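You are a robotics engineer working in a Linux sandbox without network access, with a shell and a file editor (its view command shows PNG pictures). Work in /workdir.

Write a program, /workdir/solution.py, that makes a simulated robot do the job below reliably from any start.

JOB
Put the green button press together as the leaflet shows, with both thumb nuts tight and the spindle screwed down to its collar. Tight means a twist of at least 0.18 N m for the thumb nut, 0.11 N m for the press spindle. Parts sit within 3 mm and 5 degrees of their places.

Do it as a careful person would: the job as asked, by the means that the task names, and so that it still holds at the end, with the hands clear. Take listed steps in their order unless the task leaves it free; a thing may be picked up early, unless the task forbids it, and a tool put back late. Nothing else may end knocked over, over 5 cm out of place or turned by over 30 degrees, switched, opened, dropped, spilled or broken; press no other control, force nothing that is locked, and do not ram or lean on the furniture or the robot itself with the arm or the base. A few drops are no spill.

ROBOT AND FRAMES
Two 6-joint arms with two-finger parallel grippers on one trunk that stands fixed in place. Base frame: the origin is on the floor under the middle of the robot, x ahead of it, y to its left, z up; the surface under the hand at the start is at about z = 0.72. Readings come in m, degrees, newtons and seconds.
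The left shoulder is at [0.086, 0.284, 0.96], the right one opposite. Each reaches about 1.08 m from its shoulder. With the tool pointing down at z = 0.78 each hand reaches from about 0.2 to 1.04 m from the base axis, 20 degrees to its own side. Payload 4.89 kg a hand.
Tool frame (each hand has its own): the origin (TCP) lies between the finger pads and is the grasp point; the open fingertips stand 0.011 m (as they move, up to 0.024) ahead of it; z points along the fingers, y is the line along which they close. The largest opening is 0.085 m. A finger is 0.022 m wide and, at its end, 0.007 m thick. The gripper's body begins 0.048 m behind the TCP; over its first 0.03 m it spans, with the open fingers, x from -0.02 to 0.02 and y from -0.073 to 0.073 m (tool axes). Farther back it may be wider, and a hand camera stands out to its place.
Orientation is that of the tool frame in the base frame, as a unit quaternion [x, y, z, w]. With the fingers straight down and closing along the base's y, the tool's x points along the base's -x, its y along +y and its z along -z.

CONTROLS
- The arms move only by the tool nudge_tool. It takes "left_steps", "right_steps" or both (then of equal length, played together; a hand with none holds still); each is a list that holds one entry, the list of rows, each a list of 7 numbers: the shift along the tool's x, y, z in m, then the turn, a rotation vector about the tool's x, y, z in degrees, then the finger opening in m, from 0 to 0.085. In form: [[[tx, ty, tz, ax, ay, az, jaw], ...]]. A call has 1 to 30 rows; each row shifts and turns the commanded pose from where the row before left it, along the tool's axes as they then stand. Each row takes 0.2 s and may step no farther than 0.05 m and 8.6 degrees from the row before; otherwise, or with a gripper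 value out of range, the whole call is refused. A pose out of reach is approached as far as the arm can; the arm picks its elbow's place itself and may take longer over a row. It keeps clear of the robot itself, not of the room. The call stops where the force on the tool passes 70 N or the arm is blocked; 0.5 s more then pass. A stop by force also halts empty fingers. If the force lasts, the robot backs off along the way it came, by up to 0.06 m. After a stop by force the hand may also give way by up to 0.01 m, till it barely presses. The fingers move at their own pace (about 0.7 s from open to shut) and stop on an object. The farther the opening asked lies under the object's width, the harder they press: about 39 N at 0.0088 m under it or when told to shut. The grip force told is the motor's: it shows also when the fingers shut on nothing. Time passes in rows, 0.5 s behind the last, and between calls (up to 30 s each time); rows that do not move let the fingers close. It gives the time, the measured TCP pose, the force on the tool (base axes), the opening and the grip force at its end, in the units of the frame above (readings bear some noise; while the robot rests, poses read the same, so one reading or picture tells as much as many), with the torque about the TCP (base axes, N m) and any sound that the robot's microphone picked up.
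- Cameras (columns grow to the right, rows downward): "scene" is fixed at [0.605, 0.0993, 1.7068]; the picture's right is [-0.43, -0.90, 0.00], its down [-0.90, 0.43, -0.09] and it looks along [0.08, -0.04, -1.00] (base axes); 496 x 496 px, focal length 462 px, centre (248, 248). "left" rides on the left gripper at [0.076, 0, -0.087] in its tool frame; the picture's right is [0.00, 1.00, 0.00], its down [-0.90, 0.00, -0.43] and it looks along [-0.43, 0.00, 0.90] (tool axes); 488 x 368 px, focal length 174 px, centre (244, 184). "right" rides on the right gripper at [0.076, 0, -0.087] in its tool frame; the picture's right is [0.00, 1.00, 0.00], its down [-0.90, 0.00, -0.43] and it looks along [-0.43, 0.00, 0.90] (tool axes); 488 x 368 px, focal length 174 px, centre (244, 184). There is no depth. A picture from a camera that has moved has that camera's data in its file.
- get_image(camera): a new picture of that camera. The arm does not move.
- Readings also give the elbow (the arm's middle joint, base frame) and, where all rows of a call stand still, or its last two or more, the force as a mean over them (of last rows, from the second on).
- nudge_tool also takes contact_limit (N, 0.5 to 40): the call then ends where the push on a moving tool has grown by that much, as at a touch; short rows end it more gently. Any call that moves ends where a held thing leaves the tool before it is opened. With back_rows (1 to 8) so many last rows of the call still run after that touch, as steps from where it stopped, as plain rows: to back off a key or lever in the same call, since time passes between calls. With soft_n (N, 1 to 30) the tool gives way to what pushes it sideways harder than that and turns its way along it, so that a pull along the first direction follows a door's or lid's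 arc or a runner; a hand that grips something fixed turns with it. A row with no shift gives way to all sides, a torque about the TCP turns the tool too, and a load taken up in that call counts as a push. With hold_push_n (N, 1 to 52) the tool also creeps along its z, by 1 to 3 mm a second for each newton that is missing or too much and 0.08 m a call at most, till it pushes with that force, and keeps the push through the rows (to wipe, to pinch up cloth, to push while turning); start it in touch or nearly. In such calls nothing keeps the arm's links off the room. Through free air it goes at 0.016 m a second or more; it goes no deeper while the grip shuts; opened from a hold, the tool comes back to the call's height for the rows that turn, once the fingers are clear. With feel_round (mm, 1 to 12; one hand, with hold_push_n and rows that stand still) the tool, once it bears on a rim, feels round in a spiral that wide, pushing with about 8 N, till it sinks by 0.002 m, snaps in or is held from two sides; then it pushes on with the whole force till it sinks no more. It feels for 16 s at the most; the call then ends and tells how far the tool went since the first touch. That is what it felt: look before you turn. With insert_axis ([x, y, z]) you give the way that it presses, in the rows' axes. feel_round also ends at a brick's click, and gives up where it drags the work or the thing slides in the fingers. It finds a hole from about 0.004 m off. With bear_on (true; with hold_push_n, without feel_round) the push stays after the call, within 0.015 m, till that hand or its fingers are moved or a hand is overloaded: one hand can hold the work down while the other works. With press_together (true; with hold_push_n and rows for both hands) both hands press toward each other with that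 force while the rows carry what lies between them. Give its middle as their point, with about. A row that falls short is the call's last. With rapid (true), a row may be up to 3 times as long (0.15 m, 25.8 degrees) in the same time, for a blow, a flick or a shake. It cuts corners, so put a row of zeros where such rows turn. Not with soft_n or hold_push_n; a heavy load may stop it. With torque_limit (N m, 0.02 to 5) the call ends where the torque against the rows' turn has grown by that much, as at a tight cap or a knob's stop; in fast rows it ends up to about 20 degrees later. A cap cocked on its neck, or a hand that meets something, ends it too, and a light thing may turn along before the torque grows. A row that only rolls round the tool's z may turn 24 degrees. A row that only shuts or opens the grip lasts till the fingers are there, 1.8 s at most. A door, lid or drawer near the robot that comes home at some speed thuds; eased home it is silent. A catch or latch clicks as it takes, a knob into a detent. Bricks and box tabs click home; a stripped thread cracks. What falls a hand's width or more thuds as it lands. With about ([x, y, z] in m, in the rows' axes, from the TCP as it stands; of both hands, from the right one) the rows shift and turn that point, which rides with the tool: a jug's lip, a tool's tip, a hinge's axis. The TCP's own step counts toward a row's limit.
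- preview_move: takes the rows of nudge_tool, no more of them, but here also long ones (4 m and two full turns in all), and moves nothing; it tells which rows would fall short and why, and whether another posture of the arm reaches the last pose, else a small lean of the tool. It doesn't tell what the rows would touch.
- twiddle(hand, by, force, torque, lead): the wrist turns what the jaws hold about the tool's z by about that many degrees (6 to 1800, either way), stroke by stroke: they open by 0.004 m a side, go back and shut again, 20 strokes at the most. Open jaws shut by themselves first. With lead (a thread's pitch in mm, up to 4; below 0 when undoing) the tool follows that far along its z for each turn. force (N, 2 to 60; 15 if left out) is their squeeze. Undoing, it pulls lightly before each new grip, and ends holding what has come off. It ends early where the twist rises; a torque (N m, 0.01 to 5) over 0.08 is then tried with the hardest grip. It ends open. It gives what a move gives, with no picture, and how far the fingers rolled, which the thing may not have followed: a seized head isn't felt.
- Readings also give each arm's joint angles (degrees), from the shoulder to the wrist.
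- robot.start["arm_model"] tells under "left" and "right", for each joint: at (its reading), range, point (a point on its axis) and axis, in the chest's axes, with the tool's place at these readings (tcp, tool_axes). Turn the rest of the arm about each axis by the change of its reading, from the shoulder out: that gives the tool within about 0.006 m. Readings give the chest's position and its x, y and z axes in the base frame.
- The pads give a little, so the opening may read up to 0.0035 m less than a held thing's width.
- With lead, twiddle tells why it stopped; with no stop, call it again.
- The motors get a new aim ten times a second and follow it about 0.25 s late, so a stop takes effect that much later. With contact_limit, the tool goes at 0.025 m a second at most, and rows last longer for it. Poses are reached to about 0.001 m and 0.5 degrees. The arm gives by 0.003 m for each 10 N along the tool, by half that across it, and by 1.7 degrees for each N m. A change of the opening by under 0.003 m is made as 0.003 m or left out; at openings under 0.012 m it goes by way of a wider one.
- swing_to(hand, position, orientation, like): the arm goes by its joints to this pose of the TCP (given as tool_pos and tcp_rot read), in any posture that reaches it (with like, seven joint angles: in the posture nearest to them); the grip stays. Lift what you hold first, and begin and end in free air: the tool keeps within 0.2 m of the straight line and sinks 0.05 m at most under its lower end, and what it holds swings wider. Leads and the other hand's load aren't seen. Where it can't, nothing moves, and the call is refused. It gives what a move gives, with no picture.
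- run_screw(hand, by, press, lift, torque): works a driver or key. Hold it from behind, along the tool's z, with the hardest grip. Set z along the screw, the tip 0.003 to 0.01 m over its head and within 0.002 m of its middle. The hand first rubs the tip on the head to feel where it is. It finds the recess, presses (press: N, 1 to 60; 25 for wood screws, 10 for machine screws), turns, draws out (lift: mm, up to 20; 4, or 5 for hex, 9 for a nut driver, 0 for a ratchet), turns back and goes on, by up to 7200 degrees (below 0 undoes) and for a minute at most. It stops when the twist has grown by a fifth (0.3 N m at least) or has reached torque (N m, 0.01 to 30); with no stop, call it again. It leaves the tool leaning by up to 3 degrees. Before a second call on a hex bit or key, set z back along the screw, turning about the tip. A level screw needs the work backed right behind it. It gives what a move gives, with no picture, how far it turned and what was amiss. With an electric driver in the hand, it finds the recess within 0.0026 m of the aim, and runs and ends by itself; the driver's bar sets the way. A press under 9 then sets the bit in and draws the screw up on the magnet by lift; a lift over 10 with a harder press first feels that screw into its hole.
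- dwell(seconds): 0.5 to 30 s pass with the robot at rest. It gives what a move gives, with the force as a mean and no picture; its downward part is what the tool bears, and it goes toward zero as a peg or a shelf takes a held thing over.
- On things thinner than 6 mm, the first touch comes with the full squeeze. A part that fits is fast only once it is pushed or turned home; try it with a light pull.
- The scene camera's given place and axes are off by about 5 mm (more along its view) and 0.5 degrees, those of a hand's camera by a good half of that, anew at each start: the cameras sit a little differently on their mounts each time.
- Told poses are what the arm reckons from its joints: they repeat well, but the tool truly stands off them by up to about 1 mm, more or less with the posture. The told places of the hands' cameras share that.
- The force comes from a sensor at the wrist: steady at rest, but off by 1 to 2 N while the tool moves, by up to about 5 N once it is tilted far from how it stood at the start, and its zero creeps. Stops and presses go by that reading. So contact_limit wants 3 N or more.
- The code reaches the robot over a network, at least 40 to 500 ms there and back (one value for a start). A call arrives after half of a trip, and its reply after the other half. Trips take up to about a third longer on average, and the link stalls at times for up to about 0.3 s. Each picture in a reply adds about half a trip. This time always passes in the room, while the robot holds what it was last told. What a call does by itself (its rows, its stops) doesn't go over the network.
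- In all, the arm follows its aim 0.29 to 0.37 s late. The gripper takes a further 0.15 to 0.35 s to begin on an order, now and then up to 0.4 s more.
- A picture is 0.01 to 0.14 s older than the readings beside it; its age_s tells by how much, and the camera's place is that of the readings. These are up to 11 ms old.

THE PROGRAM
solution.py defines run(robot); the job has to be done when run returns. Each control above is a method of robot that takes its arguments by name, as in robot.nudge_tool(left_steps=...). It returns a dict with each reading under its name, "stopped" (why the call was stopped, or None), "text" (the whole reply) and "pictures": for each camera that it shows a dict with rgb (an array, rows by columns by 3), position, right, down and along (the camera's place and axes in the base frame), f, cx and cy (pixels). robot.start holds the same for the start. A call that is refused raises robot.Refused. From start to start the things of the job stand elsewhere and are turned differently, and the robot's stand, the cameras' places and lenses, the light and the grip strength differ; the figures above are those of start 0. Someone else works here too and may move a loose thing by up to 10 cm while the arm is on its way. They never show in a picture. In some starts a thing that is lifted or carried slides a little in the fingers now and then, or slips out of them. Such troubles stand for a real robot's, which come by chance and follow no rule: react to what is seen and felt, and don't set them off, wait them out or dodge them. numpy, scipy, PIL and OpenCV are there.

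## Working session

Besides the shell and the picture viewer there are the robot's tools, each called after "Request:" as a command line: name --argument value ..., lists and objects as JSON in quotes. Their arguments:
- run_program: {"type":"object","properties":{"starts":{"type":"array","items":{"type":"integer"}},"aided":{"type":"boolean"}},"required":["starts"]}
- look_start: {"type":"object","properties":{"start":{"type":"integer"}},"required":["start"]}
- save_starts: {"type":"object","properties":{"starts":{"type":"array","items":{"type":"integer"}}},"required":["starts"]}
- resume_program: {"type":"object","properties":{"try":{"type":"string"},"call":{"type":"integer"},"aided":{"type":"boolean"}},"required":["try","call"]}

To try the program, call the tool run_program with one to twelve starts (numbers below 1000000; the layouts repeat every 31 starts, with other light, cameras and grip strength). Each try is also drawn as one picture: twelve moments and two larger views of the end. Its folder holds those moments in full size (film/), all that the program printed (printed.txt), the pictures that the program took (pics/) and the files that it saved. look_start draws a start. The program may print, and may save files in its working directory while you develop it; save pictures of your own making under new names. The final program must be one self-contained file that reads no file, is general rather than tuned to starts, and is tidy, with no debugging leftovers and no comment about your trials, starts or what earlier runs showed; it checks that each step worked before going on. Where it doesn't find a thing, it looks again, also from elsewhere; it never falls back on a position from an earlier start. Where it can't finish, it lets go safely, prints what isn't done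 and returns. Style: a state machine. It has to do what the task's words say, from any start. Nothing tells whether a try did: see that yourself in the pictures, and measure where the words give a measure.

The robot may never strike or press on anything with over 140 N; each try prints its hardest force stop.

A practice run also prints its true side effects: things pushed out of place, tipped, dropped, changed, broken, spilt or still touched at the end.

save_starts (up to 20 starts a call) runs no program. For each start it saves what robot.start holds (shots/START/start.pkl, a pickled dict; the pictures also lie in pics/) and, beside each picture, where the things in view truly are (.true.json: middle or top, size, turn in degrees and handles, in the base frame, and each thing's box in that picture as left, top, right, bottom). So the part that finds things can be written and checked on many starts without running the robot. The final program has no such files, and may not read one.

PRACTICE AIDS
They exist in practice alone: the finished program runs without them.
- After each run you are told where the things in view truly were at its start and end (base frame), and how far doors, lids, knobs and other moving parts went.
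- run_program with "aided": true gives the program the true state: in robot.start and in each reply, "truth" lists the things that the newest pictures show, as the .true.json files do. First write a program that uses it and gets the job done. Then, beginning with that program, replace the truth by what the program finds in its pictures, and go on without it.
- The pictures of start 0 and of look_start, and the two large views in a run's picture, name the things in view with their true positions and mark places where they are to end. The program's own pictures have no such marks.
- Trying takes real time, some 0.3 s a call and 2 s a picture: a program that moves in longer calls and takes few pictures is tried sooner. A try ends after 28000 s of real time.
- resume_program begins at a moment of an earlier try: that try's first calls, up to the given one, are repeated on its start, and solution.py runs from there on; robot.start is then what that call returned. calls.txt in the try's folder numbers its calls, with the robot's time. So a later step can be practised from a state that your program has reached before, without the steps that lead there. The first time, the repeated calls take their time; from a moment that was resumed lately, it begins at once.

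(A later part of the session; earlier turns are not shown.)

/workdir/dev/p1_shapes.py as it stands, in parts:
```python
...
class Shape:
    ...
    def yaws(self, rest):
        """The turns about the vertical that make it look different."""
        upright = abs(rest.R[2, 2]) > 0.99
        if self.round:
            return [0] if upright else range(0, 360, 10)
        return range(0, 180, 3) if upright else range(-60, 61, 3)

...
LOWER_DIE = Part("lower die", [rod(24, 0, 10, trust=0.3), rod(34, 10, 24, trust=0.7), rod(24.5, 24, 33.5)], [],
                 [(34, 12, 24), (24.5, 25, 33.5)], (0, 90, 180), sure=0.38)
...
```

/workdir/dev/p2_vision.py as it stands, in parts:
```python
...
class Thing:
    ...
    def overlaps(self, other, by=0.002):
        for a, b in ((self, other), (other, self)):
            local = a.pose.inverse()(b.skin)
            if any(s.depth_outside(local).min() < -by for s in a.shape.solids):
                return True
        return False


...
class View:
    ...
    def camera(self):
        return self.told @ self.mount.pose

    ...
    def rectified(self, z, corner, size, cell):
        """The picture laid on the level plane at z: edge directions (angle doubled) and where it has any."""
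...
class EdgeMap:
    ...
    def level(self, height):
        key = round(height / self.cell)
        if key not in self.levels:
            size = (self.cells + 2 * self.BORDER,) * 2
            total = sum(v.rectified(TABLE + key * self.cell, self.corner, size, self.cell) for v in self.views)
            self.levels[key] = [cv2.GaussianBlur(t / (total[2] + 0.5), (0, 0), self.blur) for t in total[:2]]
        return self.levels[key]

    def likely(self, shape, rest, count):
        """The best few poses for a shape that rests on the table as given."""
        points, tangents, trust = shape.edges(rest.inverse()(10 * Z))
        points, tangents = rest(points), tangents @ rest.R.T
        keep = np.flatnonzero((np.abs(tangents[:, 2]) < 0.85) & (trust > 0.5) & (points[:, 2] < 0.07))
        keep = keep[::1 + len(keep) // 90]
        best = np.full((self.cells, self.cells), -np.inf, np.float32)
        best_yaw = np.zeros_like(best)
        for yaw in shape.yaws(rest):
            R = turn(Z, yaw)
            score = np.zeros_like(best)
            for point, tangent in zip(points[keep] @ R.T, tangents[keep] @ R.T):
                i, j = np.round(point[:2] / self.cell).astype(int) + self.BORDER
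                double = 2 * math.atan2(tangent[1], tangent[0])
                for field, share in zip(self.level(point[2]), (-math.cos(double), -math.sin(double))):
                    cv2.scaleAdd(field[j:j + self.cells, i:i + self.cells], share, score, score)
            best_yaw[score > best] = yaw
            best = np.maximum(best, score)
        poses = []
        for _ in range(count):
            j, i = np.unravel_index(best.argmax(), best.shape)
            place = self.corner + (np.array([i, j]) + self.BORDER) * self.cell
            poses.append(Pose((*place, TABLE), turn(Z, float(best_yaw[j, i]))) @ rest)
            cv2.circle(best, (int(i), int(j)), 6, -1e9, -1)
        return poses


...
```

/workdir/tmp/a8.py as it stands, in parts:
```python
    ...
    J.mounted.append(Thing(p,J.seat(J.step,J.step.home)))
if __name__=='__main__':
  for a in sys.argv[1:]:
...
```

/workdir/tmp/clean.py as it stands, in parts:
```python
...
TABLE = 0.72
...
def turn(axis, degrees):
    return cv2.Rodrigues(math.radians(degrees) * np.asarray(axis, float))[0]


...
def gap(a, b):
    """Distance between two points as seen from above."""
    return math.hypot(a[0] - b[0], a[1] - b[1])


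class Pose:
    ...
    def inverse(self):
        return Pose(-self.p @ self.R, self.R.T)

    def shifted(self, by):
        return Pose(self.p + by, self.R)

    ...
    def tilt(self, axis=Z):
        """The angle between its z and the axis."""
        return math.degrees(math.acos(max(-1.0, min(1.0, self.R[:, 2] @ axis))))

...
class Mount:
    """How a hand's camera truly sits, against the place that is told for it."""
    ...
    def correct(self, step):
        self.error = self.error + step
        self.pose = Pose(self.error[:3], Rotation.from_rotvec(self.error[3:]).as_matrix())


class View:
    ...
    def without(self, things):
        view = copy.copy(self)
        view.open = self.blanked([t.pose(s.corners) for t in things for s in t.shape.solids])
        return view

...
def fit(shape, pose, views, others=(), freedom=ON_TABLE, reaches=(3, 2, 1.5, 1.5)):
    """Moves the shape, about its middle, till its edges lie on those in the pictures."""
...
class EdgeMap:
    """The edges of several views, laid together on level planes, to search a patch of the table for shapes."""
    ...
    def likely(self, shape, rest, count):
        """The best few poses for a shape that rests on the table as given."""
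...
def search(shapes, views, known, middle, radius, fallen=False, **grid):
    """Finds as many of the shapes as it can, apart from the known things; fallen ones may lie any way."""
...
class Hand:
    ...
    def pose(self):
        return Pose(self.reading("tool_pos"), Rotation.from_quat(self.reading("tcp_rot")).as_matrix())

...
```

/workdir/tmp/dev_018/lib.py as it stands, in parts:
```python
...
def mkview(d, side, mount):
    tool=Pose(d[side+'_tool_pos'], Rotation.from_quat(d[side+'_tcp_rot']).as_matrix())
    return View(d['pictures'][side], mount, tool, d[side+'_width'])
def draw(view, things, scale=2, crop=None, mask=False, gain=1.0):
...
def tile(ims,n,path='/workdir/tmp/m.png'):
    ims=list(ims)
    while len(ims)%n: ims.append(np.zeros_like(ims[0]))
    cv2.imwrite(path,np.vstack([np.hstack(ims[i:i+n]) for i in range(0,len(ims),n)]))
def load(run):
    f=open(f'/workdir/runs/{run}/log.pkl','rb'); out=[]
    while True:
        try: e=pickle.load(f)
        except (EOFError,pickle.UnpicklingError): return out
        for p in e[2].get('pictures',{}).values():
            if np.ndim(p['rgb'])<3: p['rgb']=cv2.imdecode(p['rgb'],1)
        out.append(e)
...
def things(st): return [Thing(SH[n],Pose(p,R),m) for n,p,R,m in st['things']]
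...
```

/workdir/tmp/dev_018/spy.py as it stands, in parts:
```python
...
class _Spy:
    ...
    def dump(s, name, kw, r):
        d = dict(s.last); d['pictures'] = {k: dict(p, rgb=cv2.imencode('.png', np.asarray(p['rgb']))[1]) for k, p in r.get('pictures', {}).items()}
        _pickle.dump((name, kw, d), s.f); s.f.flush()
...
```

```bash
cd /workdir
cat > tmp/d2.py <<'E'
exec(open('/workdir/dev/lib.py').read())
S=[]
for run in sorted(os.path.basename(p) for p in glob.glob('/workdir/runs/019_*')):
    L=load(run); cur=None
    for a,b,d in L:
        if a=='state':
            if b=='mark': cur=dict(d,run=run,shots=[]); S.append(cur)
            else: cur=None
        elif a=='get_image' and cur is not None:
            side=b['camera']; cur['shots'].append((side,{k:v for k,v in d.items() if k.startswith(side+'_') or k in('pictures','truth')}))
pickle.dump(S,open('/workdir/tmp/fall.pkl','wb'))
for i,s in enumerate(S):
    if s['what']=='near':
        c=S[i+1] if i+1<len(S) and S[i+1]['what']=='close' else None
        print(i,s['run'][9:],s['part'][:9],len(s['shots']),c and (round(gap(s['at'],c['at'])*1000),c['truth']['tilt'],c['at'][2],len(c['shots'])),end=' | ')
E
python3 tmp/d2.py | sed 's/np.float64//g'; grep -h trouble runs/019*/log.txt | sort | uniq -c
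```

```text
1 1 lower die 3 (187, 180, (0.737), 4) | 3 1 die sprin 3 (38, 0, (0.746), 4) | 5 1 thumb nut 3 (140, 180, (0.727), 4) | 7 1 upper die 3 (33, 78, (0.733), 4) | 9 1 die ring 3 (103, 90, (0.739), 4) | 11 1 die sprin 3 (72, 90, (0.732), 4) | 13 1 thumb nut 3 (34, 90, (0.735), 4) | 15 1 press spi 3 (68, 180, (0.758), 4) | 17 1 ram plate 3 (4, 0, (0.726), 4) | 19 1 press bri 3 (2, 0, (0.73), 4) | 21 21 lower die 3 (80, 0, (0.737), 4) | 23 21 die sprin 3 (43, 90, (0.732), 4) | 25 21 thumb nut 3 (4, 0, (0.727), 4) | 27 21 upper die 3 (103, 78, (0.733), 4) | 29 21 die ring 3 (77, 0, (0.731), 4) | 31 21 die sprin 3 (58, 90, (0.732), 4) | 33 21 thumb nut 3 (57, 180, (0.727), 4) | 35 21 press spi 3 (44, 72, (0.736), 4) | 37 21 ram plate 3 (1, 0, (0.726), 4) | 39 21 press bri 3 (1, 0, (0.73), 4) | 42 22 lower die 3 (25, 0, (0.737), 4) | 44 22 die sprin 3 (46, 90, (0.732), 4) | 46 22 thumb nut 3 (70, 0, (0.727), 4) | 48 22 upper die 3 (71, 180, (0.737), 4) | 50 22 die ring 3 (107, 180, (0.731), 4) | 52 22 die sprin 3 (50, 90, (0.732), 4) | 54 22 thumb nut 3 (244, 180, (0.727), 4) | 56 22 press spi 3 (107, 180, (0.758), 4) | 58 22 ram plate 3 (5, 0, (0.726), 4) | 60 22 press bri 3 (4, 0, (0.73), 4) | 63 23 lower die 3 (8, 0, (0.737), 4) | 65 23 die sprin 3 (44, 90, (0.732), 4) | 67 23 thumb nut 3 (20, 0, (0.727), 4) | 69 23 upper die 3 (3, 78, (0.733), 4) | 71 23 die ring 3 (71, 6, (0.733), 4) | 73 23 die sprin 3 (56, 90, (0.732), 4) | 75 23 thumb nut 3 (75, 180, (0.727), 4) | 77 23 press spi 3 (39, 74, (0.736), 4) | 79 23 ram plate 3 (9, 0, (0.726), 4) | 81 23 press bri 3 (2, 0, (0.73), 4) | 84 24 lower die 3 (8, 0, (0.737), 4) | 86 24 die sprin 3 (85, 0, (0.746), 4) | 88 24 thumb nut 3 (24, 180, (0.727), 4) | 90 24 upper die 3 (198, 78, (0.733), 4) | 92 24 die ring 3 (136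, 90, (0.739), 4) | 94 24 die sprin 3 (74, 90, (0.732), 4) | 96 24 thumb nut 3 (14, 0, (0.727), 4) | 98 24 press spi 3 (38, 72, (0.736), 4) | 100 24 ram plate 3 (15, 0, (0.726), 4) | 102 24 press bri 3 (34, 171, (0.738), 4) | 105 25 lower die 3 (12, 90, (0.737), 4) | 107 25 die sprin 3 (36, 90, (0.732), 4) | 109 25 thumb nut 3 (120, 0, (0.727), 4) | 111 25 upper die 3 (75, 180, (0.737), 4) | 113 25 die ring 3 (93, 180, (0.731), 4) | 115 25 die sprin 3 (41, 90, (0.732), 4) | 117 25 thumb nut 3 (66, 180, (0.727), 4) | 119 25 press spi 3 (29, 72, (0.736), 4) | 121 25 ram plate 3 (2, 0, (0.726), 4) | 123 25 press bri 3 (15, 0, (0.73), 4) | 126 26 lower die 3 (199, 180, (0.737), 4) | 128 26 die sprin 3 (67, 90, (0.732), 4) | 130 26 thumb nut 3 (85, 180, (0.727), 4) | 132 26 upper die 3 (83, 78, (0.733), 4) | 134 26 die ring 3 (83, 90, (0.739), 4) | 136 26 die sprin 3 (81, 90, (0.732), 4) | 138 26 thumb nut 3 (116, 180, (0.727), 4) | 140 26 press spi 3 (47, 180, (0.758), 4) | 142 26 ram plate 3 (6, 0, (0.726), 4) | 144 26 press bri 3 (10, 0, (0.73), 4) | 147 27 lower die 3 (79, 180, (0.737), 4) | 149 27 die sprin 3 (28, 90, (0.732), 4) | 151 27 thumb nut 3 (73, 60, (0.734), 4) | 153 27 upper die 3 (20, 0, (0.737), 4) | 155 27 die ring 3 (27, 0, (0.731), 4) | 157 27 die sprin 3 (62, 90, (0.732), 4) | 159 27 thumb nut 3 (61, 180, (0.727), 4) | 161 27 press spi 3 (139, 72, (0.736), 4) | 163 27 ram plate 3 (3, 0, (0.726), 4) | 165 27 press bri 3 (3, 0, (0.73), 4) | 168 29 lower die 3 (178, 90, (0.737), 4) | 170 29 die sprin 3 (2, 0, (0.746), 4) | 172 29 thumb nut 3 (102, 180, (0.727), 4) | 174 29 upper die 3 (25, 78, (0.733), 4) | 176 29 die ring 3 (94, 0, (0.731), 4) | 178 29 die sprin 3 (42, 90, (0.732), 4) | 180 29 thumb nut 3 (163, 180, (0.727), 4) | 182 29 press spi 3 (25, 72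, (0.736), 4) | 184 29 ram plate 3 (3, 10, (0.74), 4) | 186 29 press bri 3 (1, 0, (0.73), 4) | 189 3 lower die 3 (94, 180, (0.737), 4) | 191 3 die sprin 3 (30, 90, (0.732), 4) | 193 3 thumb nut 3 (53, 0, (0.727), 4) | 195 3 upper die 3 (55, 78, (0.733), 4) | 197 3 die ring 3 (18, 90, (0.739), 4) | 199 3 die sprin 3 (391, 90, (0.732), 4) | 201 3 thumb nut 3 (1, 0, (0.727), 4) | 203 3 press spi 3 (36, 72, (0.736), 4) | 205 3 ram plate 3 (1, 0, (0.726), 4) | 207 3 press bri 3 (1, 0, (0.73), 4) | 210 30 lower die 3 (86, 180, (0.737), 4) | 212 30 die sprin 3 (1, 0, (0.746), 4) | 214 30 thumb nut 3 (99, 0, (0.727), 4) | 216 30 upper die 3 (80, 180, (0.737), 4) | 218 30 die ring 3 (142, 180, (0.731), 4) | 220 30 die sprin 3 (77, 90, (0.732), 4) | 222 30 thumb nut 3 (106, 180, (0.727), 4) | 224 30 press spi 3 (31, 72, (0.736), 4) | 226 30 ram plate 3 (4, 0, (0.726), 4) | 228 30 press bri 3 (7, 0, (0.73), 4) | 231 5 lower die 3 (18, 0, (0.737), 4) | 233 5 die sprin 3 (60, 90, (0.732), 4) | 235 5 thumb nut 3 (59, 180, (0.727), 4) | 237 5 upper die 3 (160, 78, (0.733), 4) | 239 5 die ring 3 (7, 90, (0.739), 4) | 241 5 die sprin 3 (41, 90, (0.732), 4) | 243 5 thumb nut 3 (102, 180, (0.727), 4) | 245 5 ram plate 3 (5, 0, (0.726), 4) | 247 5 press bri 3 (7, 0, (0.73), 4) |       1 trouble something is in the way of the press spindle
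      1 trouble the die spring is not where it was
      3 trouble the die spring slipped out of the fingers
      1 trouble the jaws missed the thumb nut
      1 trouble the lower die is not where it was
      2 trouble the lower die slipped out of the fingers
      3 trouble the press bridge slipped out of the fingers
      3 trouble the press spindle is not where it was
      1 trouble the ram plate slipped out of the fingers
      1 trouble the upper die slipped out of the fingers
```

```bash
cd /workdir; grep -B2 "^trouble" runs/019*/log.txt | grep -v '!!' | grep -v '^--' | sed 's/runs.019_start//; s/log.txt//; s/ M\[[^]]*\]//; s/the commanded pose is now the measured one//' | cut -c1-170
```

```text
1/-  fit[approach] die spring m0.04 at(573.3 178.2 746.0) d(-0.6 1.8 -0.0) r(-0.0 -0.0 -0.0)
1/:trouble the die spring is not where it was
21/-  fit[approach] lower die m0.01 at(696.3 -165.8 736.8) d(0.2 -1.1 0.0) r(0.0 -0.0 0.0)
21/:trouble the lower die is not where it was
22/-  fit[approach] press spindle m0.01 at(930.7 42.3 735.7) d(0.0 0.6 0.0) r(-0.0 -0.0 -0.5)
22/:trouble the press spindle is not where it was
23/-    202 t632 r 7 {'contact_limit': 8} p(877.1 -74.0 779.5) F(0.4 0.2 -0.5) w60.4 stopped in row 6 (right hand): the force on the tool changed by as much as was asked;
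23/:trouble something is in the way of the press spindle
23/-    226 t704 l 4  p(969.3 130.8 806.9) F(-0.3 -0.3 -0.7) w8.8 stopped in row 3 (left hand): the held thing left the tool; 
23/:trouble the ram plate slipped out of the fingers
24/-    39 t110 l 4  p(931.6 6.5 817.7) F(-0.1 0.0 -0.5) w0.0 stopped in row 4 (left hand): the held thing left the tool; 
24/:trouble the lower die slipped out of the fingers
24/-    61 t172 l 4  p(899.6 110.3 839.8) F(-0.2 -0.4 -0.1) w23.8 
24/-    62 t174 l 15  p(797.9 89.7 936.2) F(0.1 -0.2 0.3) w0.0 stopped in row 6 (left hand): the held thing left the tool;  heard: thud
24/:trouble the die spring slipped out of the fingers
24/-  fit[approach] press spindle m0.19 at(846.7 -221.5 735.7) d(2.3 -1.0 0.0) r(0.0 -0.0 -0.2)
24/:trouble the press spindle is not where it was
26/-    38 t98 r 4  p(678.9 -71.5 815.5) F(0.0 0.7 -2.2) w33.9 
26/-    39 t101 r 12  p(618.2 -128.5 913.1) F(-0.5 0.0 0.8) w0.0 stopped in row 12 (right hand): the held thing left the tool;  heard: thud
26/:trouble the lower die slipped out of the fingers
26/-    251 t677 l 4  p(825.0 146.9 806.7) F(-0.6 -0.9 -0.9) w0.0 stopped in row 4 (left hand): the held thing left the tool; 
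26/:trouble the press bridge slipped out of the fingers
27/-  fit[approach] press spindle m0.00 at(689.0 -189.2 735.7) d(0.2 -0.2 0.0) r(0.0 0.0 0.2)
27/:trouble the press spindle is not where it was
29/-    62 t184 l 4  p(906.3 142.8 839.7) F(0.0 0.0 -1.0) w23.9 
29/-    63 t185 l 17  p(896.9 136.5 934.4) F(-0.3 0.0 -0.6) w0.0 stopped in row 4 (left hand): the held thing left the tool; 
29/:trouble the die spring slipped out of the fingers
29/-    111 t331 r 4  p(803.3 -297.3 825.9) F(-0.5 0.1 -1.2) w30.0 
29/-    112 t335 r 21  p(586.6 -160.7 920.5) F(-2.3 2.4 0.2) w0.0 stopped in row 16 (right hand): the held thing left the tool;  heard: thud
29/:trouble the upper die slipped out of the fingers
3/-    85 t245 r 1  p(590.7 -207.1 747.8) F(-0.7 0.0 0.6) w0.0 
3/:trouble the jaws missed the thumb nut
3/-    248 t716 l 4  p(928.3 171.6 806.8) F(-0.4 -0.4 0.5) w25.7 stopped in row 4 (left hand): the held thing left the tool; 
3/:trouble the press bridge slipped out of the fingers
30/-    61 t186 r 4  p(521.6 -3.7 839.4) F(0.0 -0.5 -0.7) w0.0 stopped in row 4 (right hand): the held thing left the tool; 
30/:trouble the die spring slipped out of the fingers
30/-    249 t776 r 4  p(633.2 -33.7 807.2) F(0.1 -0.4 -0.1) w25.6 stopped in row 4 (right hand): the held thing left the tool; 
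30/:trouble the press bridge slipped out of the fingers
```

```bash
cd /workdir; cat > tmp/d3.py <<'E'
exec(open('/workdir/dev/lib.py').read())
S=pickle.load(open('/workdir/tmp/fall.pkl','rb'))
def views(s):
    M={}
    for k,side in enumerate(('left','right')): M[side]=Mount(); M[side].correct(s['mounts'][k])
    return [mkview(d,side,M[side]) for side,d in s['shots']]
if __name__=='__main__':
    ims=[]
    for i in map(int,sys.argv[1:]):
        s=S[i]
        for v in views(s):
            im=draw(v,[],3,(s['at'],90)); cv2.putText(im,f"{i} {s.get('truth',{}).get('tilt',0)}",(2,14),0,0.5,(0,0,255),1); ims.append(im)
    tile(ims,8)
E
python3 tmp/d3.py 0 2 20 127 41 148 62 190 83 211 106 169
```

```text
(no output)
```

View /workdir/tmp/m.png

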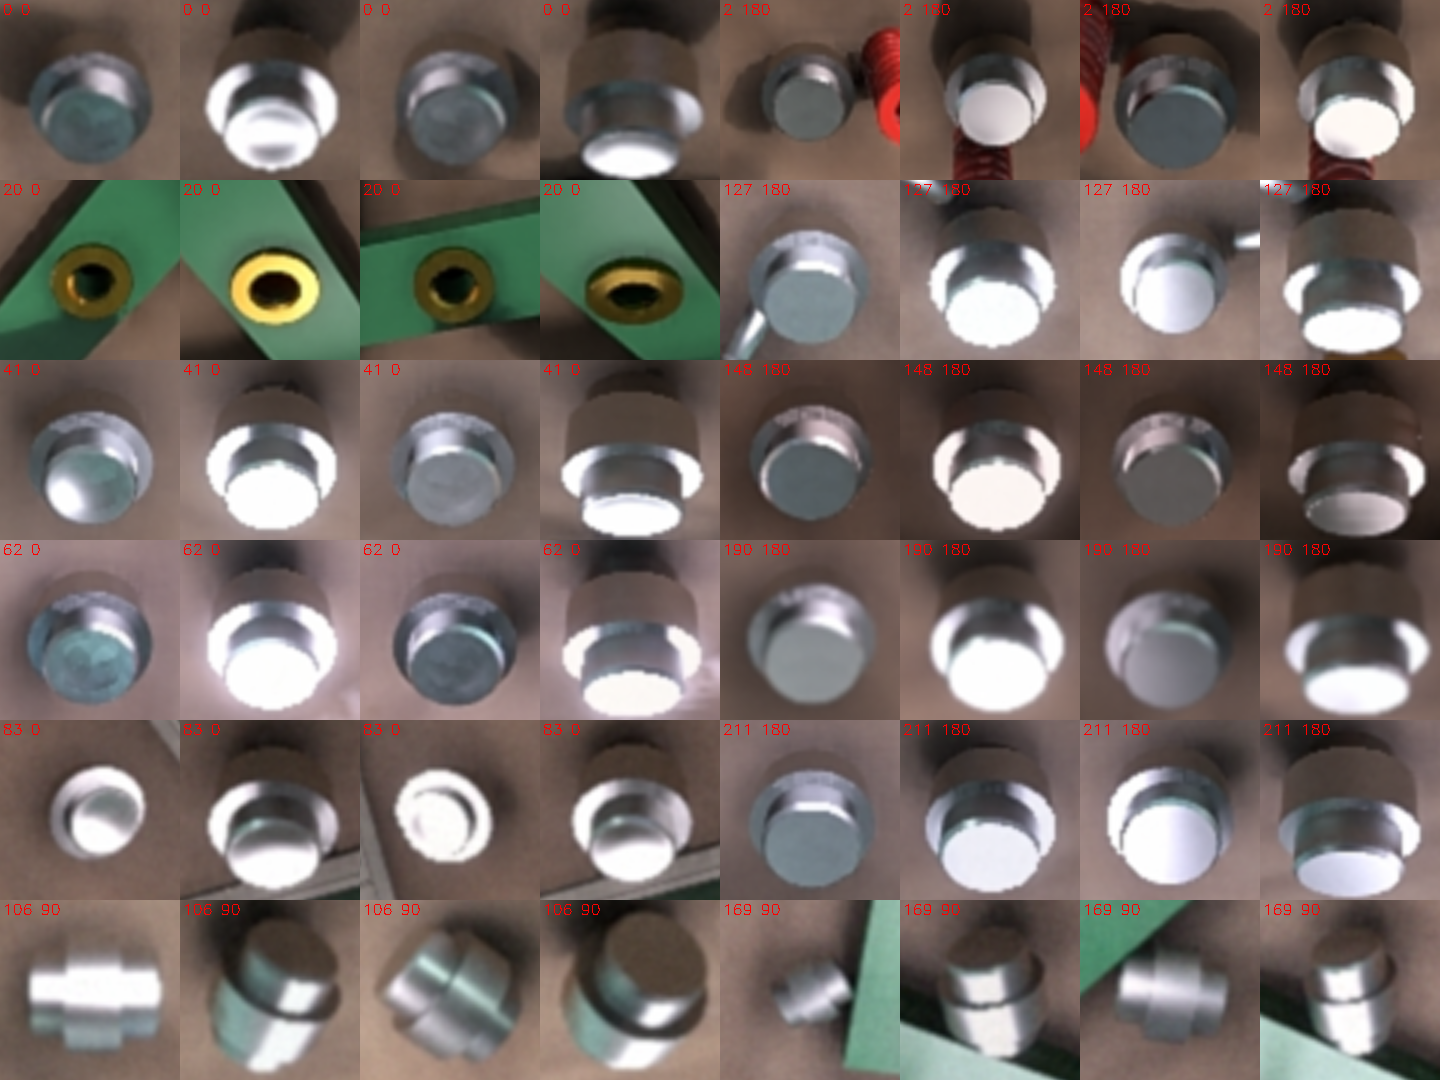

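```bash
cd /workdir; cat > tmp/d4.py <<'E'
__name__='x'; exec(open('/workdir/tmp/d3.py').read())
from multiprocessing import Pool
def known_of(s): return things(s)
def ok(t,c):
    tl=t.pose.tilt(); tt=c['truth']['tilt']
    if t.shape.reversible or t.shape is LOWER_DIE: tl,tt=min(tl,180-tl),min(tt,180-tt)
    return np.linalg.norm(t.middle-c['at'])<0.005 and abs(tl-tt)<12
pairs=[i for i,s in enumerate(S) if s['what']=='near' and i+1<len(S) and S[i+1]['what']=='close']
def one(i):
    s,c=S[i],S[i+1]; part=SH[s['part']]; V=views(s); K=known_of(s); t0=time.time()
    f=search([part],V,K,s['at'],0.2,fallen=True)
    r='none' if not f else ('ok' if ok(f[0],c) else 'near' if gap(f[0].middle,c['at'])<0.02 else 'WRONG')
    return i,part.name,c['truth']['tilt'],round(gap(s['at'],c['at'])*1000),r,f and round(f[0].match,2),round(time.time()-t0,1)
if len(sys.argv)>1 and sys.argv[1]=='run':
    R=list(map(one,pairs))
    for name in sorted({r[1] for r in R}):
        print(name,' '.join(f"{r[0]}:{r[2]}:{r[4]}{r[5] or ''}"+(f'(d{r[3]})' if r[4]!='ok' else '') for r in R if r[1]==name), max(r[6] for r in R if r[1]==name))
E
time python3 tmp/d4.py run
```

```text
die ring 9:90:ok0.51 29:0:ok0.85 50:180:ok0.86 71:6:ok0.67 92:90:none(d136) 113:180:ok0.85 134:90:ok0.62 155:0:ok0.82 176:0:ok0.79 197:90:ok0.51 218:180:ok0.7 239:90:none(d7) 0.7
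die spring 3:0:ok0.83 11:90:ok0.42 23:90:ok0.57 31:90:ok0.55 44:90:ok0.51 52:90:ok0.49 65:90:ok0.49 73:90:ok0.47 86:0:ok0.83 94:90:ok0.5 107:90:ok0.42 115:90:ok0.48 128:90:ok0.56 136:90:ok0.59 149:90:ok0.4 157:90:ok0.54 170:0:ok0.81 178:90:ok0.51 191:90:ok0.4 199:90:none(d391) 212:0:ok0.83 220:90:ok0.57 233:90:ok0.55 241:90:WRONG0.47(d41) 0.5
lower die 1:180:ok0.53 21:0:ok0.59 42:0:ok0.72 63:0:ok0.55 84:0:ok0.65 105:90:none(d12) 126:180:ok0.65 147:180:ok0.66 168:90:none(d178) 189:180:ok0.58 210:180:ok0.68 231:0:ok0.62 0.9
press bridge 19:0:ok0.85 39:0:ok0.87 60:0:ok0.84 81:0:ok0.77 102:171:none(d34) 123:0:ok0.78 144:0:ok0.9 165:0:ok0.79 186:0:ok0.86 207:0:ok0.78 228:0:ok0.89 247:0:ok0.85 0.4
press spindle 15:180:ok0.58 35:72:ok0.49 56:180:ok0.57 77:74:ok0.41 98:72:ok0.49 119:72:ok0.56 140:180:ok0.53 161:72:ok0.53 182:72:ok0.45 203:72:ok0.6 224:72:ok0.52 0.8
ram plate 17:0:ok0.85 37:0:ok0.92 58:0:ok0.84 79:0:ok0.8 100:0:ok0.88 121:0:ok0.79 142:0:ok0.91 163:0:ok0.74 184:10:none(d3) 205:0:ok0.89 226:0:ok0.86 245:0:ok0.87 0.3
thumb nut 5:180:ok0.57 13:90:none(d34) 25:0:ok0.79 33:180:ok0.58 46:0:ok0.87 54:180:none(d244) 67:0:ok0.71 75:180:ok0.65 88:180:near0.61(d24) 96:0:ok0.77 109:0:none(d120) 117:180:near0.63(d66) 130:180:ok0.64 138:180:ok0.62 151:60:none(d73) 159:180:near0.64(d61) 172:180:near0.64(d102) 180:180:near0.47(d163) 193:0:ok0.74 201:0:ok0.82 214:0:ok0.76 222:180:ok0.63 235:180:ok0.63 243:180:ok0.63 0.8
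upper die 7:78:ok0.64 27:78:ok0.63 48:180:ok0.76 69:78:ok0.6 90:78:none(d198) 111:180:ok0.7 132:78:none(d83) 153:0:ok0.77 174:78:ok0.64 195:78:ok0.68 216:180:ok0.74 237:78:none(d160) 0.7
real	1m8.266s
user	1m0.808s
sys	0m7.315s
```

```bash
cd /workdir; python3 tmp/d3.py 26 6 47 89 68 118 194 160 14 152 93 240
```

```text
(no output)
```

View /workdir/tmp/m.png

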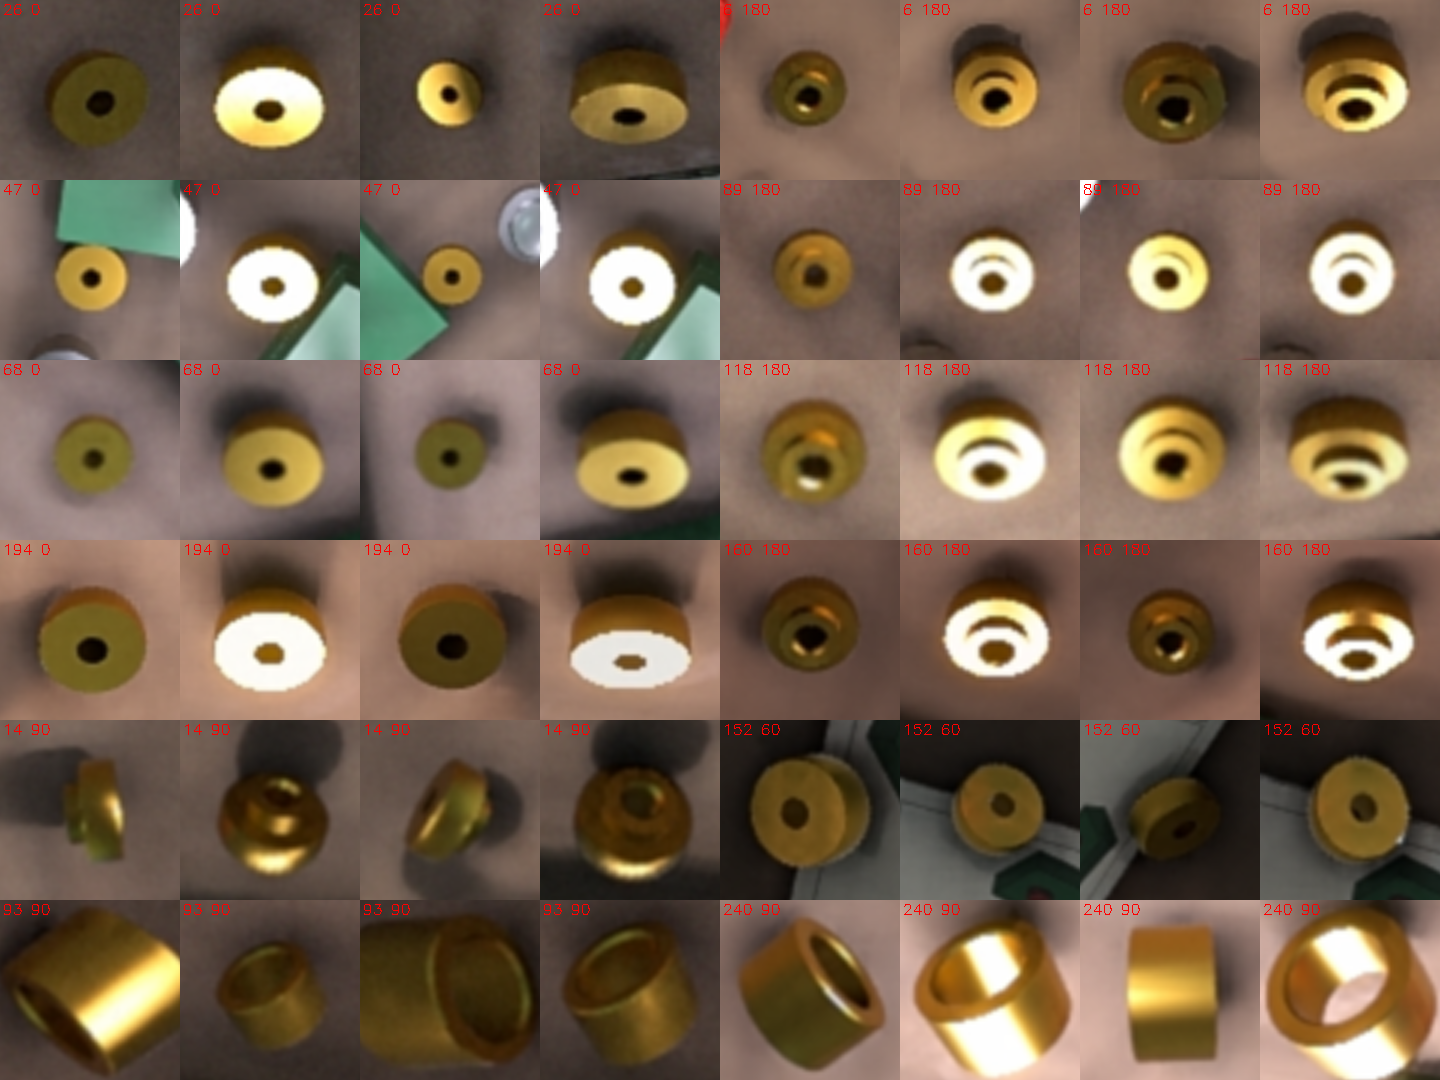

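```bash
cd /workdir; cat > tmp/d5.py <<'E'
__name__='x'; exec(open('/workdir/tmp/d4.py').read())
for i in pairs:
    s,c=S[i],S[i+1]; out=[]
    for side,d in s['shots']+c['shots']:
        T=[t for t in d['truth'] if t['name']==s['part']]
        if not T: out.append(None); continue
        t=min(T,key=lambda t:gap(t['centre'],c['at'])); out.append(round(gap(t['centre'],c['at'])*1000))
    if any(o and o>1 for o in out): print(i,s['part'],c['truth']['tilt'],out)
E
python3 tmp/d5.py
```

```text
(no output)
```

```bash
cd /workdir; cat > tmp/d6.py <<'E'
__name__='x'; exec(open('/workdir/tmp/d4.py').read())
def per_rest(part,V,K,at,n=4):
    E=EdgeMap([v.without(K) for v in V],at,0.02)
    return [max((fit(part,p,V,K) for p in E.likely(part,r,n)),key=lambda t:t.match) for r in part.rests]
if len(sys.argv)>1 and sys.argv[1]=='six':
  for name in sys.argv[2:]:
    print(name)
    for i in pairs:
        s,c=S[i],S[i+1]; part=SH[s['part']]
        if name not in part.name: continue
        K=known_of(s); o=[]
        for V in (views(s),views(c)[:3],views(c),views(s)+views(c)[:3]):
            T=per_rest(part,V,K,c['at']); b=max(T,key=lambda t:t.match)
            o.append(' '.join(f'{t.match*100:2.0f}' for t in T)+('  ' if ok(b,c) else ' X'))
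        print(f"{i:4d} {c['truth']['tilt']:4d} |",' | '.join(o))
E
time python3 tmp/d6.py six nut ring lower upper spring
```

```text
nut
   5  180 | 49 20 58   | 32 21 55   | 32 22 56   | 41 17 55  
  13   90 | 26 27 25   | 18 34 17 X | 19 37 20 X | 21 20 19 X
  25    0 | 79 19 46   | 76 21 34   | 77 12 36   | 79 14 40  
  33  180 | 56 27 59   | 31 16 53   | 28 23 56   | 43 20 56  
  46    0 | 87 31 41   | 85 21 40   | 85 16 37   | 87 24 41  
  54  180 | 44 20 50   | 26  9 53   | 26 13 54   | 27 20 51  
  67    0 | 71 17 46   | 70 11 37   | 75  9 38   | 72 15 42  
  75  180 | 59 28 65   | 31 15 48   | 28 11 46   | 45 20 57  
  88  180 | 61 20 60 X | 45 15 58   | 41 14 58   | 53 19 60  
  96    0 | 77  9 42   | 59  8 25   | 60  9 24   | 69  8 34  
 109    0 | 86 19 37   | 74 12 29   | 77 12 29   | 82 14 32  
 117  180 | 63 24 60 X | 30 11 50   | 30 11 53   | 47 15 55  
 130  180 | 61 20 63   | 28 17 54   | 27 27 55   | 44 22 59  
 138  180 | 60 24 62   | 29 16 52   | 27 12 54   | 46 16 57  
 151   60 | 42 29 28 X | 31 25 20 X | 31 24 22 X | 34 24 24 X
 159  180 | 65 22 64 X | 34 13 53   | 30 22 50   | 47 21 59  
 172  180 | 64 22 63 X | 36 24 53   | 33 19 53   | 48 21 58  
 180  180 | 47 18 27 X | 28 11 49   | 28  9 53   | 39 11 53  
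 193    0 | 74 20 43   | 67 20 27   | 69 19 27   | 72 14 36  
 201    0 | 82 15 46   | 68 11 25   | 69 16 26   | 76 15 36  
 214    0 | 76 14 40   | 69  9 27   | 70 13 29   | 73 11 34  
 222  180 | 60 26 63   | 30 12 49   | 29 14 52   | 43 14 57  
 235  180 | 55 27 63   | 31 12 52   | 28 16 51   | 43 17 57  
 243  180 | 60 20 63   | 38 20 54   | 39 18 53   | 48 20 59  
ring
   3    0 | 83 38   | 81 32   | 82 29   | 82 33  
   9   90 | 21 51   | 13 54   | 16 54   | 17 52  
  11   90 | 20 42   | 14 46   | 12 45   | 16 44  
  23   90 | 20 58   | 11 52   | 13 56   | 15 55  
  29    0 | 85 36   | 74 29   | 75 27   | 80 20  
  31   90 | 19 55   | 10 51   | 12 54   |  8 56  
  44   90 | 17 51   | 11 53   | 14 54   | 11 51  
  50  180 | 86 19   | 73 24   | 74 23   | 80 20  
  52   90 | 16 48   |  9 27 X | 11 48   | 10 45  
  65   90 | 23 49   | 17 49   | 15 50   | 18 49  
  71    6 | 67 30   | 37 36   | 43 35   | 53 27  
  73   90 | 15 46   |  9 45   |  8 46   | 12 47  
  86    0 | 83 25   | 78 20   | 78 29   | 81 21  
  92   90 | 22 47   | 13 45   | 12 47   | 19 46  
  94   90 | 13 51   | 10 55   | 11 58   | 11 54  
 107   90 | 14 41   |  8 44   | 10 48   | 12 44  
 113  180 | 85 22   | 71 22   | 70 22   | 79 19  
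 115   90 | 16 48   | 10 42   | 10 44   | 12 44  
 128   90 | 18 56   | 11 55   | 14 54   | 17 55  
 134   90 | 22 62   | 16 65   | 16 64   | 16 64  
 136   90 | 20 59   | 10 53   | 12 53   | 14 56  
 149   90 | 14 40   | 10 54   | 12 37   |  9 45  
 155    0 | 82 24   | 74 23   | 73 22   | 74 18  
 157   90 | 18 56   | 11 51   |  9 55   | 14 52  
 170    0 | 81 26   | 74 19   | 73 29   | 78 26  
 176    0 | 79 28   | 69 23   | 69 23   | 74 24  
 178   90 | 20 52   |  8 46   | 12 47   | 11 50  
 191   90 | 14 40   |  8 44   | 10 49   |  8 43  
 197   90 | 20 51   | 19 45   | 18 43   | 18 48  
 199   90 |  0  0 X |  9 42   |  9 45   |  9 42  
 212    0 | 83 31   | 78 21   | 78 24   | 81 25  
 218  180 | 70 22   | 75 22   | 74 21   | 73 20  
 220   90 | 18 57   | 11 50   | 11 52   | 12 54  
 233   90 | 16 55   | 13 58   | 14 60   | 12 57  
 239   90 | 23 62   | 16 56   | 15 54   | 16 59  
 241   90 | 18 45   | 11 57   | 12 61   | 12 48  
lower
   1  180 | 52 23 30   | 64 18 31   | 67 16 22   | 58 11 53  
  21    0 | 59 22 29   | 52 15 13   | 54 18 41   | 56 16 20  
  42    0 | 72 15 65   | 64 11 27   | 61 12 22   | 68 14 58  
  63    0 | 55 23 44   | 53 11 21   | 55 12 18   | 55 12 17  
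  84    0 | 65 18 37   | 67 17 22   | 67 17 20   | 67 16 30  
 105   90 | 19 26 21 X | 12 17 21 X | 10 16 21 X | 15 21 21 X
 126  180 | 65 19 27   | 57 12 14   | 56 15 19   | 61 14 53  
 147  180 | 67 18 29   | 57 18 17   | 54 17 16   | 62 17 52  
 168   90 | 21 24 24 X | 22 21 19 X | 22 22 16 X | 22 20 25 X
 189  180 | 58 20 26   | 52 12 18   | 54 11 15   | 55 15 20  
 210  180 | 67 20 61   | 60 15 16   | 59 14 13   | 64 14 19  
 231    0 | 62 19 48   | 62 17 58   | 63 15 60   | 63 11 59  
upper
   7   78 | 26 65 26   | 12 61 17   | 13 61 18   | 20 64 20  
  27   78 | 19 63 28   | 14 56 22   | 14 60 18   | 16 60 25  
  48  180 | 32 34 76   | 20 21 69   | 22 25 66   | 25 27 74  
  69   78 | 18 60 21   | 12 63 14   | 11 63 14   | 12 62 17  
  90   78 | 27 26 20 X | 11 54 18   | 13 52 18   | 13 53 17  
 111  180 | 31 27 70   | 23 24 70   | 21 28 68   | 22 27 71  
 132   78 | 18 46 32   | 19 39 27   | 19 46 28   | 19 59 24  
 153    0 | 77 20 26   | 74 19 16   | 74 17 12   | 76 16 20  
 174   78 | 23 64 19   | 12 68 17   | 10 67 17   | 16 67 14  
 195   78 | 22 68 25   | 12 60 17   | 16 57 16   | 14 65 20  
 216  180 | 30 35 74   | 24 19 69   | 27 19 69   | 32 23 73  
 237   78 | 21 31 36 X | 15 16 16 X | 13 18 19 X | 13 20 19 X
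spring
   3    0 | 83 38   | 81 32   | 82 29   | 82 33  
  11   90 | 20 42   | 14 46   | 12 45   | 16 44  
  23   90 | 20 58   | 11 52   | 13 56   | 15 55  
  31   90 | 19 55   | 10 51   | 12 54   |  8 56  
  44   90 | 17 51   | 11 53   | 14 54   | 11 51  
  52   90 | 16 48   |  9 27 X | 11 48   | 10 45  
  65   90 | 23 49   | 17 49   | 15 50   | 18 49  
  73   90 | 15 46   |  9 45   |  8 46   | 12 47  
  86    0 | 83 25   | 78 20   | 78 29   | 81 21  
  94   90 | 13 51   | 10 55   | 11 58   | 11 54  
 107   90 | 14 41   |  8 44   | 10 48   | 12 44  
 115   90 | 16 48   | 10 42   | 10 44   | 12 44  
 128   90 | 18 56   | 11 55   | 14 54   | 17 55  
 136   90 | 20 59   | 10 53   | 12 53   | 14 56  
 149   90 | 14 40   | 10 54   | 12 37   |  9 45  
 157   90 | 18 56   | 11 51   |  9 55   | 14 52  
 170    0 | 81 26   | 74 19   | 73 29   | 78 26  
 178   90 | 20 52   |  8 46   | 12 47   | 11 50  
 191   90 | 14 40   |  8 44   | 10 49   |  8 43  
 199   90 |  0  0 X |  9 42   |  9 45   |  9 42  
 212    0 | 83 31   | 78 21   | 78 24   | 81 25  
 220   90 | 18 57   | 11 50   | 11 52   | 12 54  
 233   90 | 16 55   | 13 58   | 14 60   | 12 57  
 241   90 | 18 45   | 11 57   | 12 61   | 12 48  
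real	2m31.793s
user	2m30.674s
sys	0m0.290s
```

```bash
cd /workdir/dev; python3 - <<'E'
s=open('p2_vision.py').read()
old=s[s.index('        poses = []\n        for _ in range(count):'):]
new='''        return [Pose((*self.place(j, i), TABLE), turn(Z, float(best_yaw[j, i]))) @ rest
                for j, i in peaks(best, count, 6)]

    def place(self, row, column):
        return self.corner + (np.array([column, row]) + self.BORDER) * self.cell

    def lumps(self, count):
        """Spots with edges that run all ways, as those of a small thing do."""
        fields = [f[self.BORDER:-self.BORDER, self.BORDER:-self.BORDER] for f in self.level(0.016)]
        strength, *oriented = (cv2.GaussianBlur(f, (0, 0), 0.014 / self.cell) for f in (np.hypot(*fields), *fields))
        return [(*self.place(j, i), TABLE) for j, i in peaks(strength - np.hypot(*oriented), count, 14)]


def peaks(score, count, apart):
    for _ in range(count):
        row, column = np.unravel_index(score.argmax(), score.shape)
        cv2.circle(score, (int(column), int(row)), apart, -1e9, -1)
        yield row, column


def probe(part, rest, views, spot, cell=0.002, play=12, half=24):
    """The likeliest few poses near a spot for a part that rests as given, by how each view would show it."""
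    z, reach = spot[2] + rest(part.height / 2 * Z)[2], play + half
    flats = [(v.camera.p, v.rectified(z, np.subtract(spot[:2], reach * cell), (2 * reach + 1,) * 2, cell))
             for v in views]
    flats = sorted(flats, key=lambda f: np.linalg.norm(f[0] - spot) - f[1][2].mean())[:4]
    flats = [(eye, cv2.GaussianBlur(np.dstack(flat[:2]), (0, 0), 0.6)) for eye, flat in flats]
    rivals = []
    for yaw in part.yaws(rest):
        pose, score = Pose(spot, turn(Z, yaw)) @ rest, 0
        for eye, flat in flats:
            points, tangents, trust = part.edges(pose.inverse()(eye))
            a, b = ((eye + (p - eye) * (z - eye[2]) / (p[:, 2:] - eye[2]) - spot) @ (1, 1j, 0) / cell
                    for p in (pose(points), pose(points + cell * tangents)))
            across = -trust * (b - a) ** 2 / np.maximum(abs(b - a), 0.5)
            stencil = np.zeros((2 * half + 1, 2 * half + 1, 2), np.float32)
            cells = np.clip(np.round([a.imag, a.real]), -half, half).astype(int) + half
            np.add.at(stencil, tuple(cells), np.c_[across.real, across.imag])
            score = score + cv2.matchTemplate(flat, stencil, cv2.TM_CCORR)
        _, best, _, (column, row) = cv2.minMaxLoc(score)
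        rivals.append((best, pose.shifted(np.array([column - play, row - play, 0]) * cell)))
    return [pose for _, pose in sorted(rivals, key=lambda r: -r[0])[:3]]


def search(shapes, views, known, middle, radius, **grid):
    """Finds as many of the shapes as it can, in their usual rest and apart from the known things."""
    found, missing = [], list(shapes)
    while missing:
        edges = EdgeMap([v.without(known + found) for v in views], middle, radius, **grid)
        rivals = [fit(shape, pose, views, known + found)
                  for shape in dict.fromkeys(missing) for pose in edges.likely(shape, shape.rests[0], 6)]
        before = len(found)
        for thing in sorted(rivals, key=lambda t: -t.match):
            if (thing.shape in missing and thing.match > thing.shape.sure
                    and not any(thing.overlaps(other) for other in known + found)):
                found.append(thing)
                missing.remove(thing.shape)
        if len(found) == before:
            break
    return found


def strays(part, views, known, middle, radius, spots=()):
    """Where a part may have got to, however it lies, round the middle or at the spots; the likeliest first."""
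    edges = EdgeMap([v.without(known) for v in views], middle, radius)
    poses = [pose for rest in part.rests for pose in edges.likely(part, rest, 4)]
    if part.round:
        poses += [pose for spot in edges.lumps(round(40 * radius)) + list(spots)
                  for rest in part.rests for pose in probe(part, rest, views, spot)]
    leads = []
    for thing in sorted((fit(part, pose, views, known) for pose in poses), key=lambda t: -t.match):
        if thing.match > 0.6 * part.sure and not any(thing.overlaps(other, 0.004) for other in known + leads):
            leads.append(thing)
    return leads
'''
s=s.replace(old,new)
open('p2_vision.py','w').write(s)
E
cd ..; cat > tmp/d7.py <<'E'
__name__='x'; exec(open('/workdir/tmp/d4.py').read())
def one(i):
    s,c=S[i],S[i+1]; part=SH[s['part']]; V=views(s); K=known_of(s); t0=time.time()
    f=strays(part,V,K,s['at'],0.25); dt=time.time()-t0
    rank=next((k for k,t in enumerate(f) if gap(t.middle,c['at'])<0.015),None)
    E=EdgeMap([v.without(K) for v in V],s['at'],0.25); lr=next((k for k,p in enumerate(E.lumps(30)) if gap(p,c['at'])<0.022),None)
    V=views(c)[:3]
    T=[max((fit(part,p,V,K) for p in probe(part,r,V,(*c['at'][:2]+np.array([0.006,-0.005]),TABLE))),key=lambda t:t.match) for r in part.rests]
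    b=max(T,key=lambda t:t.match)
    return f"{i:4d} {c['truth']['tilt']:4d} d{gap(s['at'],c['at'])*1000:3.0f} lump {lr} rank {rank} {'ok' if rank is not None and ok(f[rank],c) else '--'} [{' '.join(f'{t.match*100:2.0f}' for t in f[:5])}] {dt:.0f}s | "+' '.join(f'{t.match*100:2.0f}' for t in T)+('  ' if ok(b,c) else ' X')
if len(sys.argv)>1 and sys.argv[1]=='seven':
  cv2.setNumThreads(1)
  with Pool(2) as P:
    for name in sys.argv[2:]:
        print(name); print('\n'.join(P.map(one,[i for i in pairs if name in S[i]['part'] and S[i+1]['truth']['tilt'] not in (0,180)])))
E
export OMP_NUM_THREADS=1 OPENBLAS_NUM_THREADS=1; time python3 tmp/d7.py seven nut "die ring" lower upper spring spindle
```

```text
nutTraceback (most recent call last):
  File "/workdir/tmp/d7.py", line 15, in <module>
    print(name); print('\n'.join(P.map(one,[i for i in pairs if name in S[i]['part'] and S[i+1]['truth']['tilt'] not in (0,180)])))
                                 ~~~~~^^^^^^^^^^^^^^^^^^^^^^^^^^^^^^^^^^^^^^^^^^^^^^^^^^^^^^^^^^^^^^^^^^^^^^^^^^^^^^^^^^^^^^^^^^^
    return self._map_async(func, iterable, mapstar, chunksize).get()
           ~~~~~~~~~~~~~~~~~~~~~~~~~~~~~~~~~~~~~~~~~~~~~~~~~~~~~~~^^
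    raise self._value
    put(task)
    ~~~^^^^^^
    self._send_bytes(_ForkingPickler.dumps(obj))
                     ~~~~~~~~~~~~~~~~~~~~~^^^^^
    cls(buf, protocol).dump(obj)
    ~~~~~~~~~~~~~~~~~~~~~~~^^^^^
_pickle.PicklingError: Can't pickle <function one at 0x7f967ff2b2e0>: import of module 'x' failed

real	0m1.107s
user	0m0.586s
sys	0m0.441s
```

```bash
cd /workdir; sed -i "s/^  cv2.setNumThreads(1)/  cv2.setNumThreads(1); one.__module__='__main__'/" tmp/d7.py; export OMP_NUM_THREADS=1 OPENBLAS_NUM_THREADS=1; time python3 tmp/d7.py seven nut "die ring" lower upper spring spindle 2>&1 | tail -70
```

```text
nut
  13   90 d 34 lump 2 rank 0 ok [41 41 40 40 36] 3s | 16 42 17  
 151   60 d 73 lump 5 rank 0 -- [42 42 42] 2s | 35 31 14 X
die ring
   9   90 d103 lump 12 rank 0 ok [51 51 43 40 40] 2s | 18 54  
  71    6 d 71 lump 0 rank 0 ok [67 67 67] 3s | 37 38 X
  92   90 d136 lump 0 rank 0 ok [47 47 45 29] 2s | 12 46  
 134   90 d 83 lump 0 rank 0 ok [61 60 50 43 33] 2s | 14 67  
 197   90 d 18 lump 0 rank 0 ok [54 54 52 51 51] 2s | 16 45  
 239   90 d  7 lump 1 rank 0 ok [62 62 61 60 60] 3s | 17 60  
lower
 105   90 d 12 lump 8 rank 1 -- [31 27 26 26 26] 4s | 12 42 21  
 168   90 d178 lump 3 rank 4 ok [32 32 31 31 30] 4s | 22 22 25 X
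upper
   7   78 d 33 lump 0 rank 0 ok [64 64 64 64 64] 3s | 11 61 12  
  27   78 d103 lump 0 rank 0 ok [63 63 63 63 63] 3s | 13 57 17  
  69   78 d  3 lump 4 rank 0 ok [60 60 60 60 59] 3s | 11 63 12  
  90   78 d198 lump 6 rank 0 ok [48 48 29 27] 3s | 15 55 18  
 132   78 d 83 lump 11 rank 0 ok [39 36 35 32 32] 3s | 18 62 33  
 174   78 d 25 lump 5 rank 0 ok [64 64 64 64 64] 3s | 14 68 18  
 195   78 d 55 lump 0 rank 0 ok [68 68 68 68 68] 3s | 12 60 18  
 237   78 d160 lump 10 rank None -- [36 32 31 29 28] 3s | 15 69 19  
spring
  11   90 d 72 lump 6 rank 0 ok [43 43 42 42 42] 2s | 15 46  
  23   90 d 43 lump 0 rank 0 ok [61 60 60 60 60] 2s |  8 53  
  31   90 d 58 lump 2 rank 0 ok [56 56 55 55 55] 2s |  6 55  
  44   90 d 46 lump 1 rank 0 ok [51 51 51 51 51] 2s |  6 56  
  52   90 d 50 lump 0 rank 0 ok [52 52 49 48 48] 2s |  6 51  
  65   90 d 44 lump 0 rank 0 ok [49 49 49 49 49] 2s | 18 49  
  73   90 d 56 lump 15 rank 0 ok [48 48 47 47 47] 2s | 11 46  
  94   90 d 74 lump 2 rank 0 ok [50 50 50 50 50] 2s | 10 58  
 107   90 d 36 lump 1 rank 2 ok [48 48 43 43 43] 2s |  8 47  
 115   90 d 41 lump 3 rank 0 ok [48 48 48 48 47] 2s |  7 43  
 128   90 d 67 lump 0 rank 0 ok [57 56 56 56 54] 2s | 11 55  
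 136   90 d 81 lump 1 rank 0 ok [59 59 59 59 59] 2s | 12 54  
 149   90 d 28 lump 4 rank 5 ok [59 56 48 45 41] 2s |  8 56  
 157   90 d 62 lump 0 rank 0 ok [57 57 57 57 54] 2s |  8 53  
 178   90 d 42 lump 0 rank 0 ok [52 52 51 51 51] 2s | 10 47  
 191   90 d 30 lump 1 rank 1 ok [49 43 43 41 41] 2s |  8 48  
 199   90 d391 lump None rank None -- [53 52 42 41 38] 2s |  3 47  
 220   90 d 77 lump 0 rank 1 ok [58 57 57 57 57] 2s |  7 50  
 233   90 d 60 lump 0 rank 0 ok [55 55 55 51 50] 2s | 12 59  
 241   90 d 41 lump 2 rank 7 ok [52 51 49 47 46] 2s |  8 57  
spindle
  35   72 d 44 lump 25 rank 0 ok [49 40 33 23 23] 4s | 35  6  
  77   74 d 39 lump None rank 0 ok [43 41 38 18] 4s | 41 10  
  98   72 d 38 lump 13 rank 0 ok [49 49 42] 3s | 44 10  
 119   72 d 29 lump 0 rank 0 ok [57 57 57 57 56] 4s | 39 12  
 161   72 d139 lump 16 rank 0 ok [53 26 24 23 21] 4s | 53  7  
 182   72 d 25 lump 9 rank 0 ok [45 45 45 44 41] 4s | 41  8  
 203   72 d 36 lump 22 rank 0 ok [60 60 56 25 19] 4s | 45  5  
 224   72 d 31 lump 15 rank 0 ok [52 31 29 26 22] 4s | 50 12  
real	1m14.665s
user	2m16.628s
sys	0m4.556s
```

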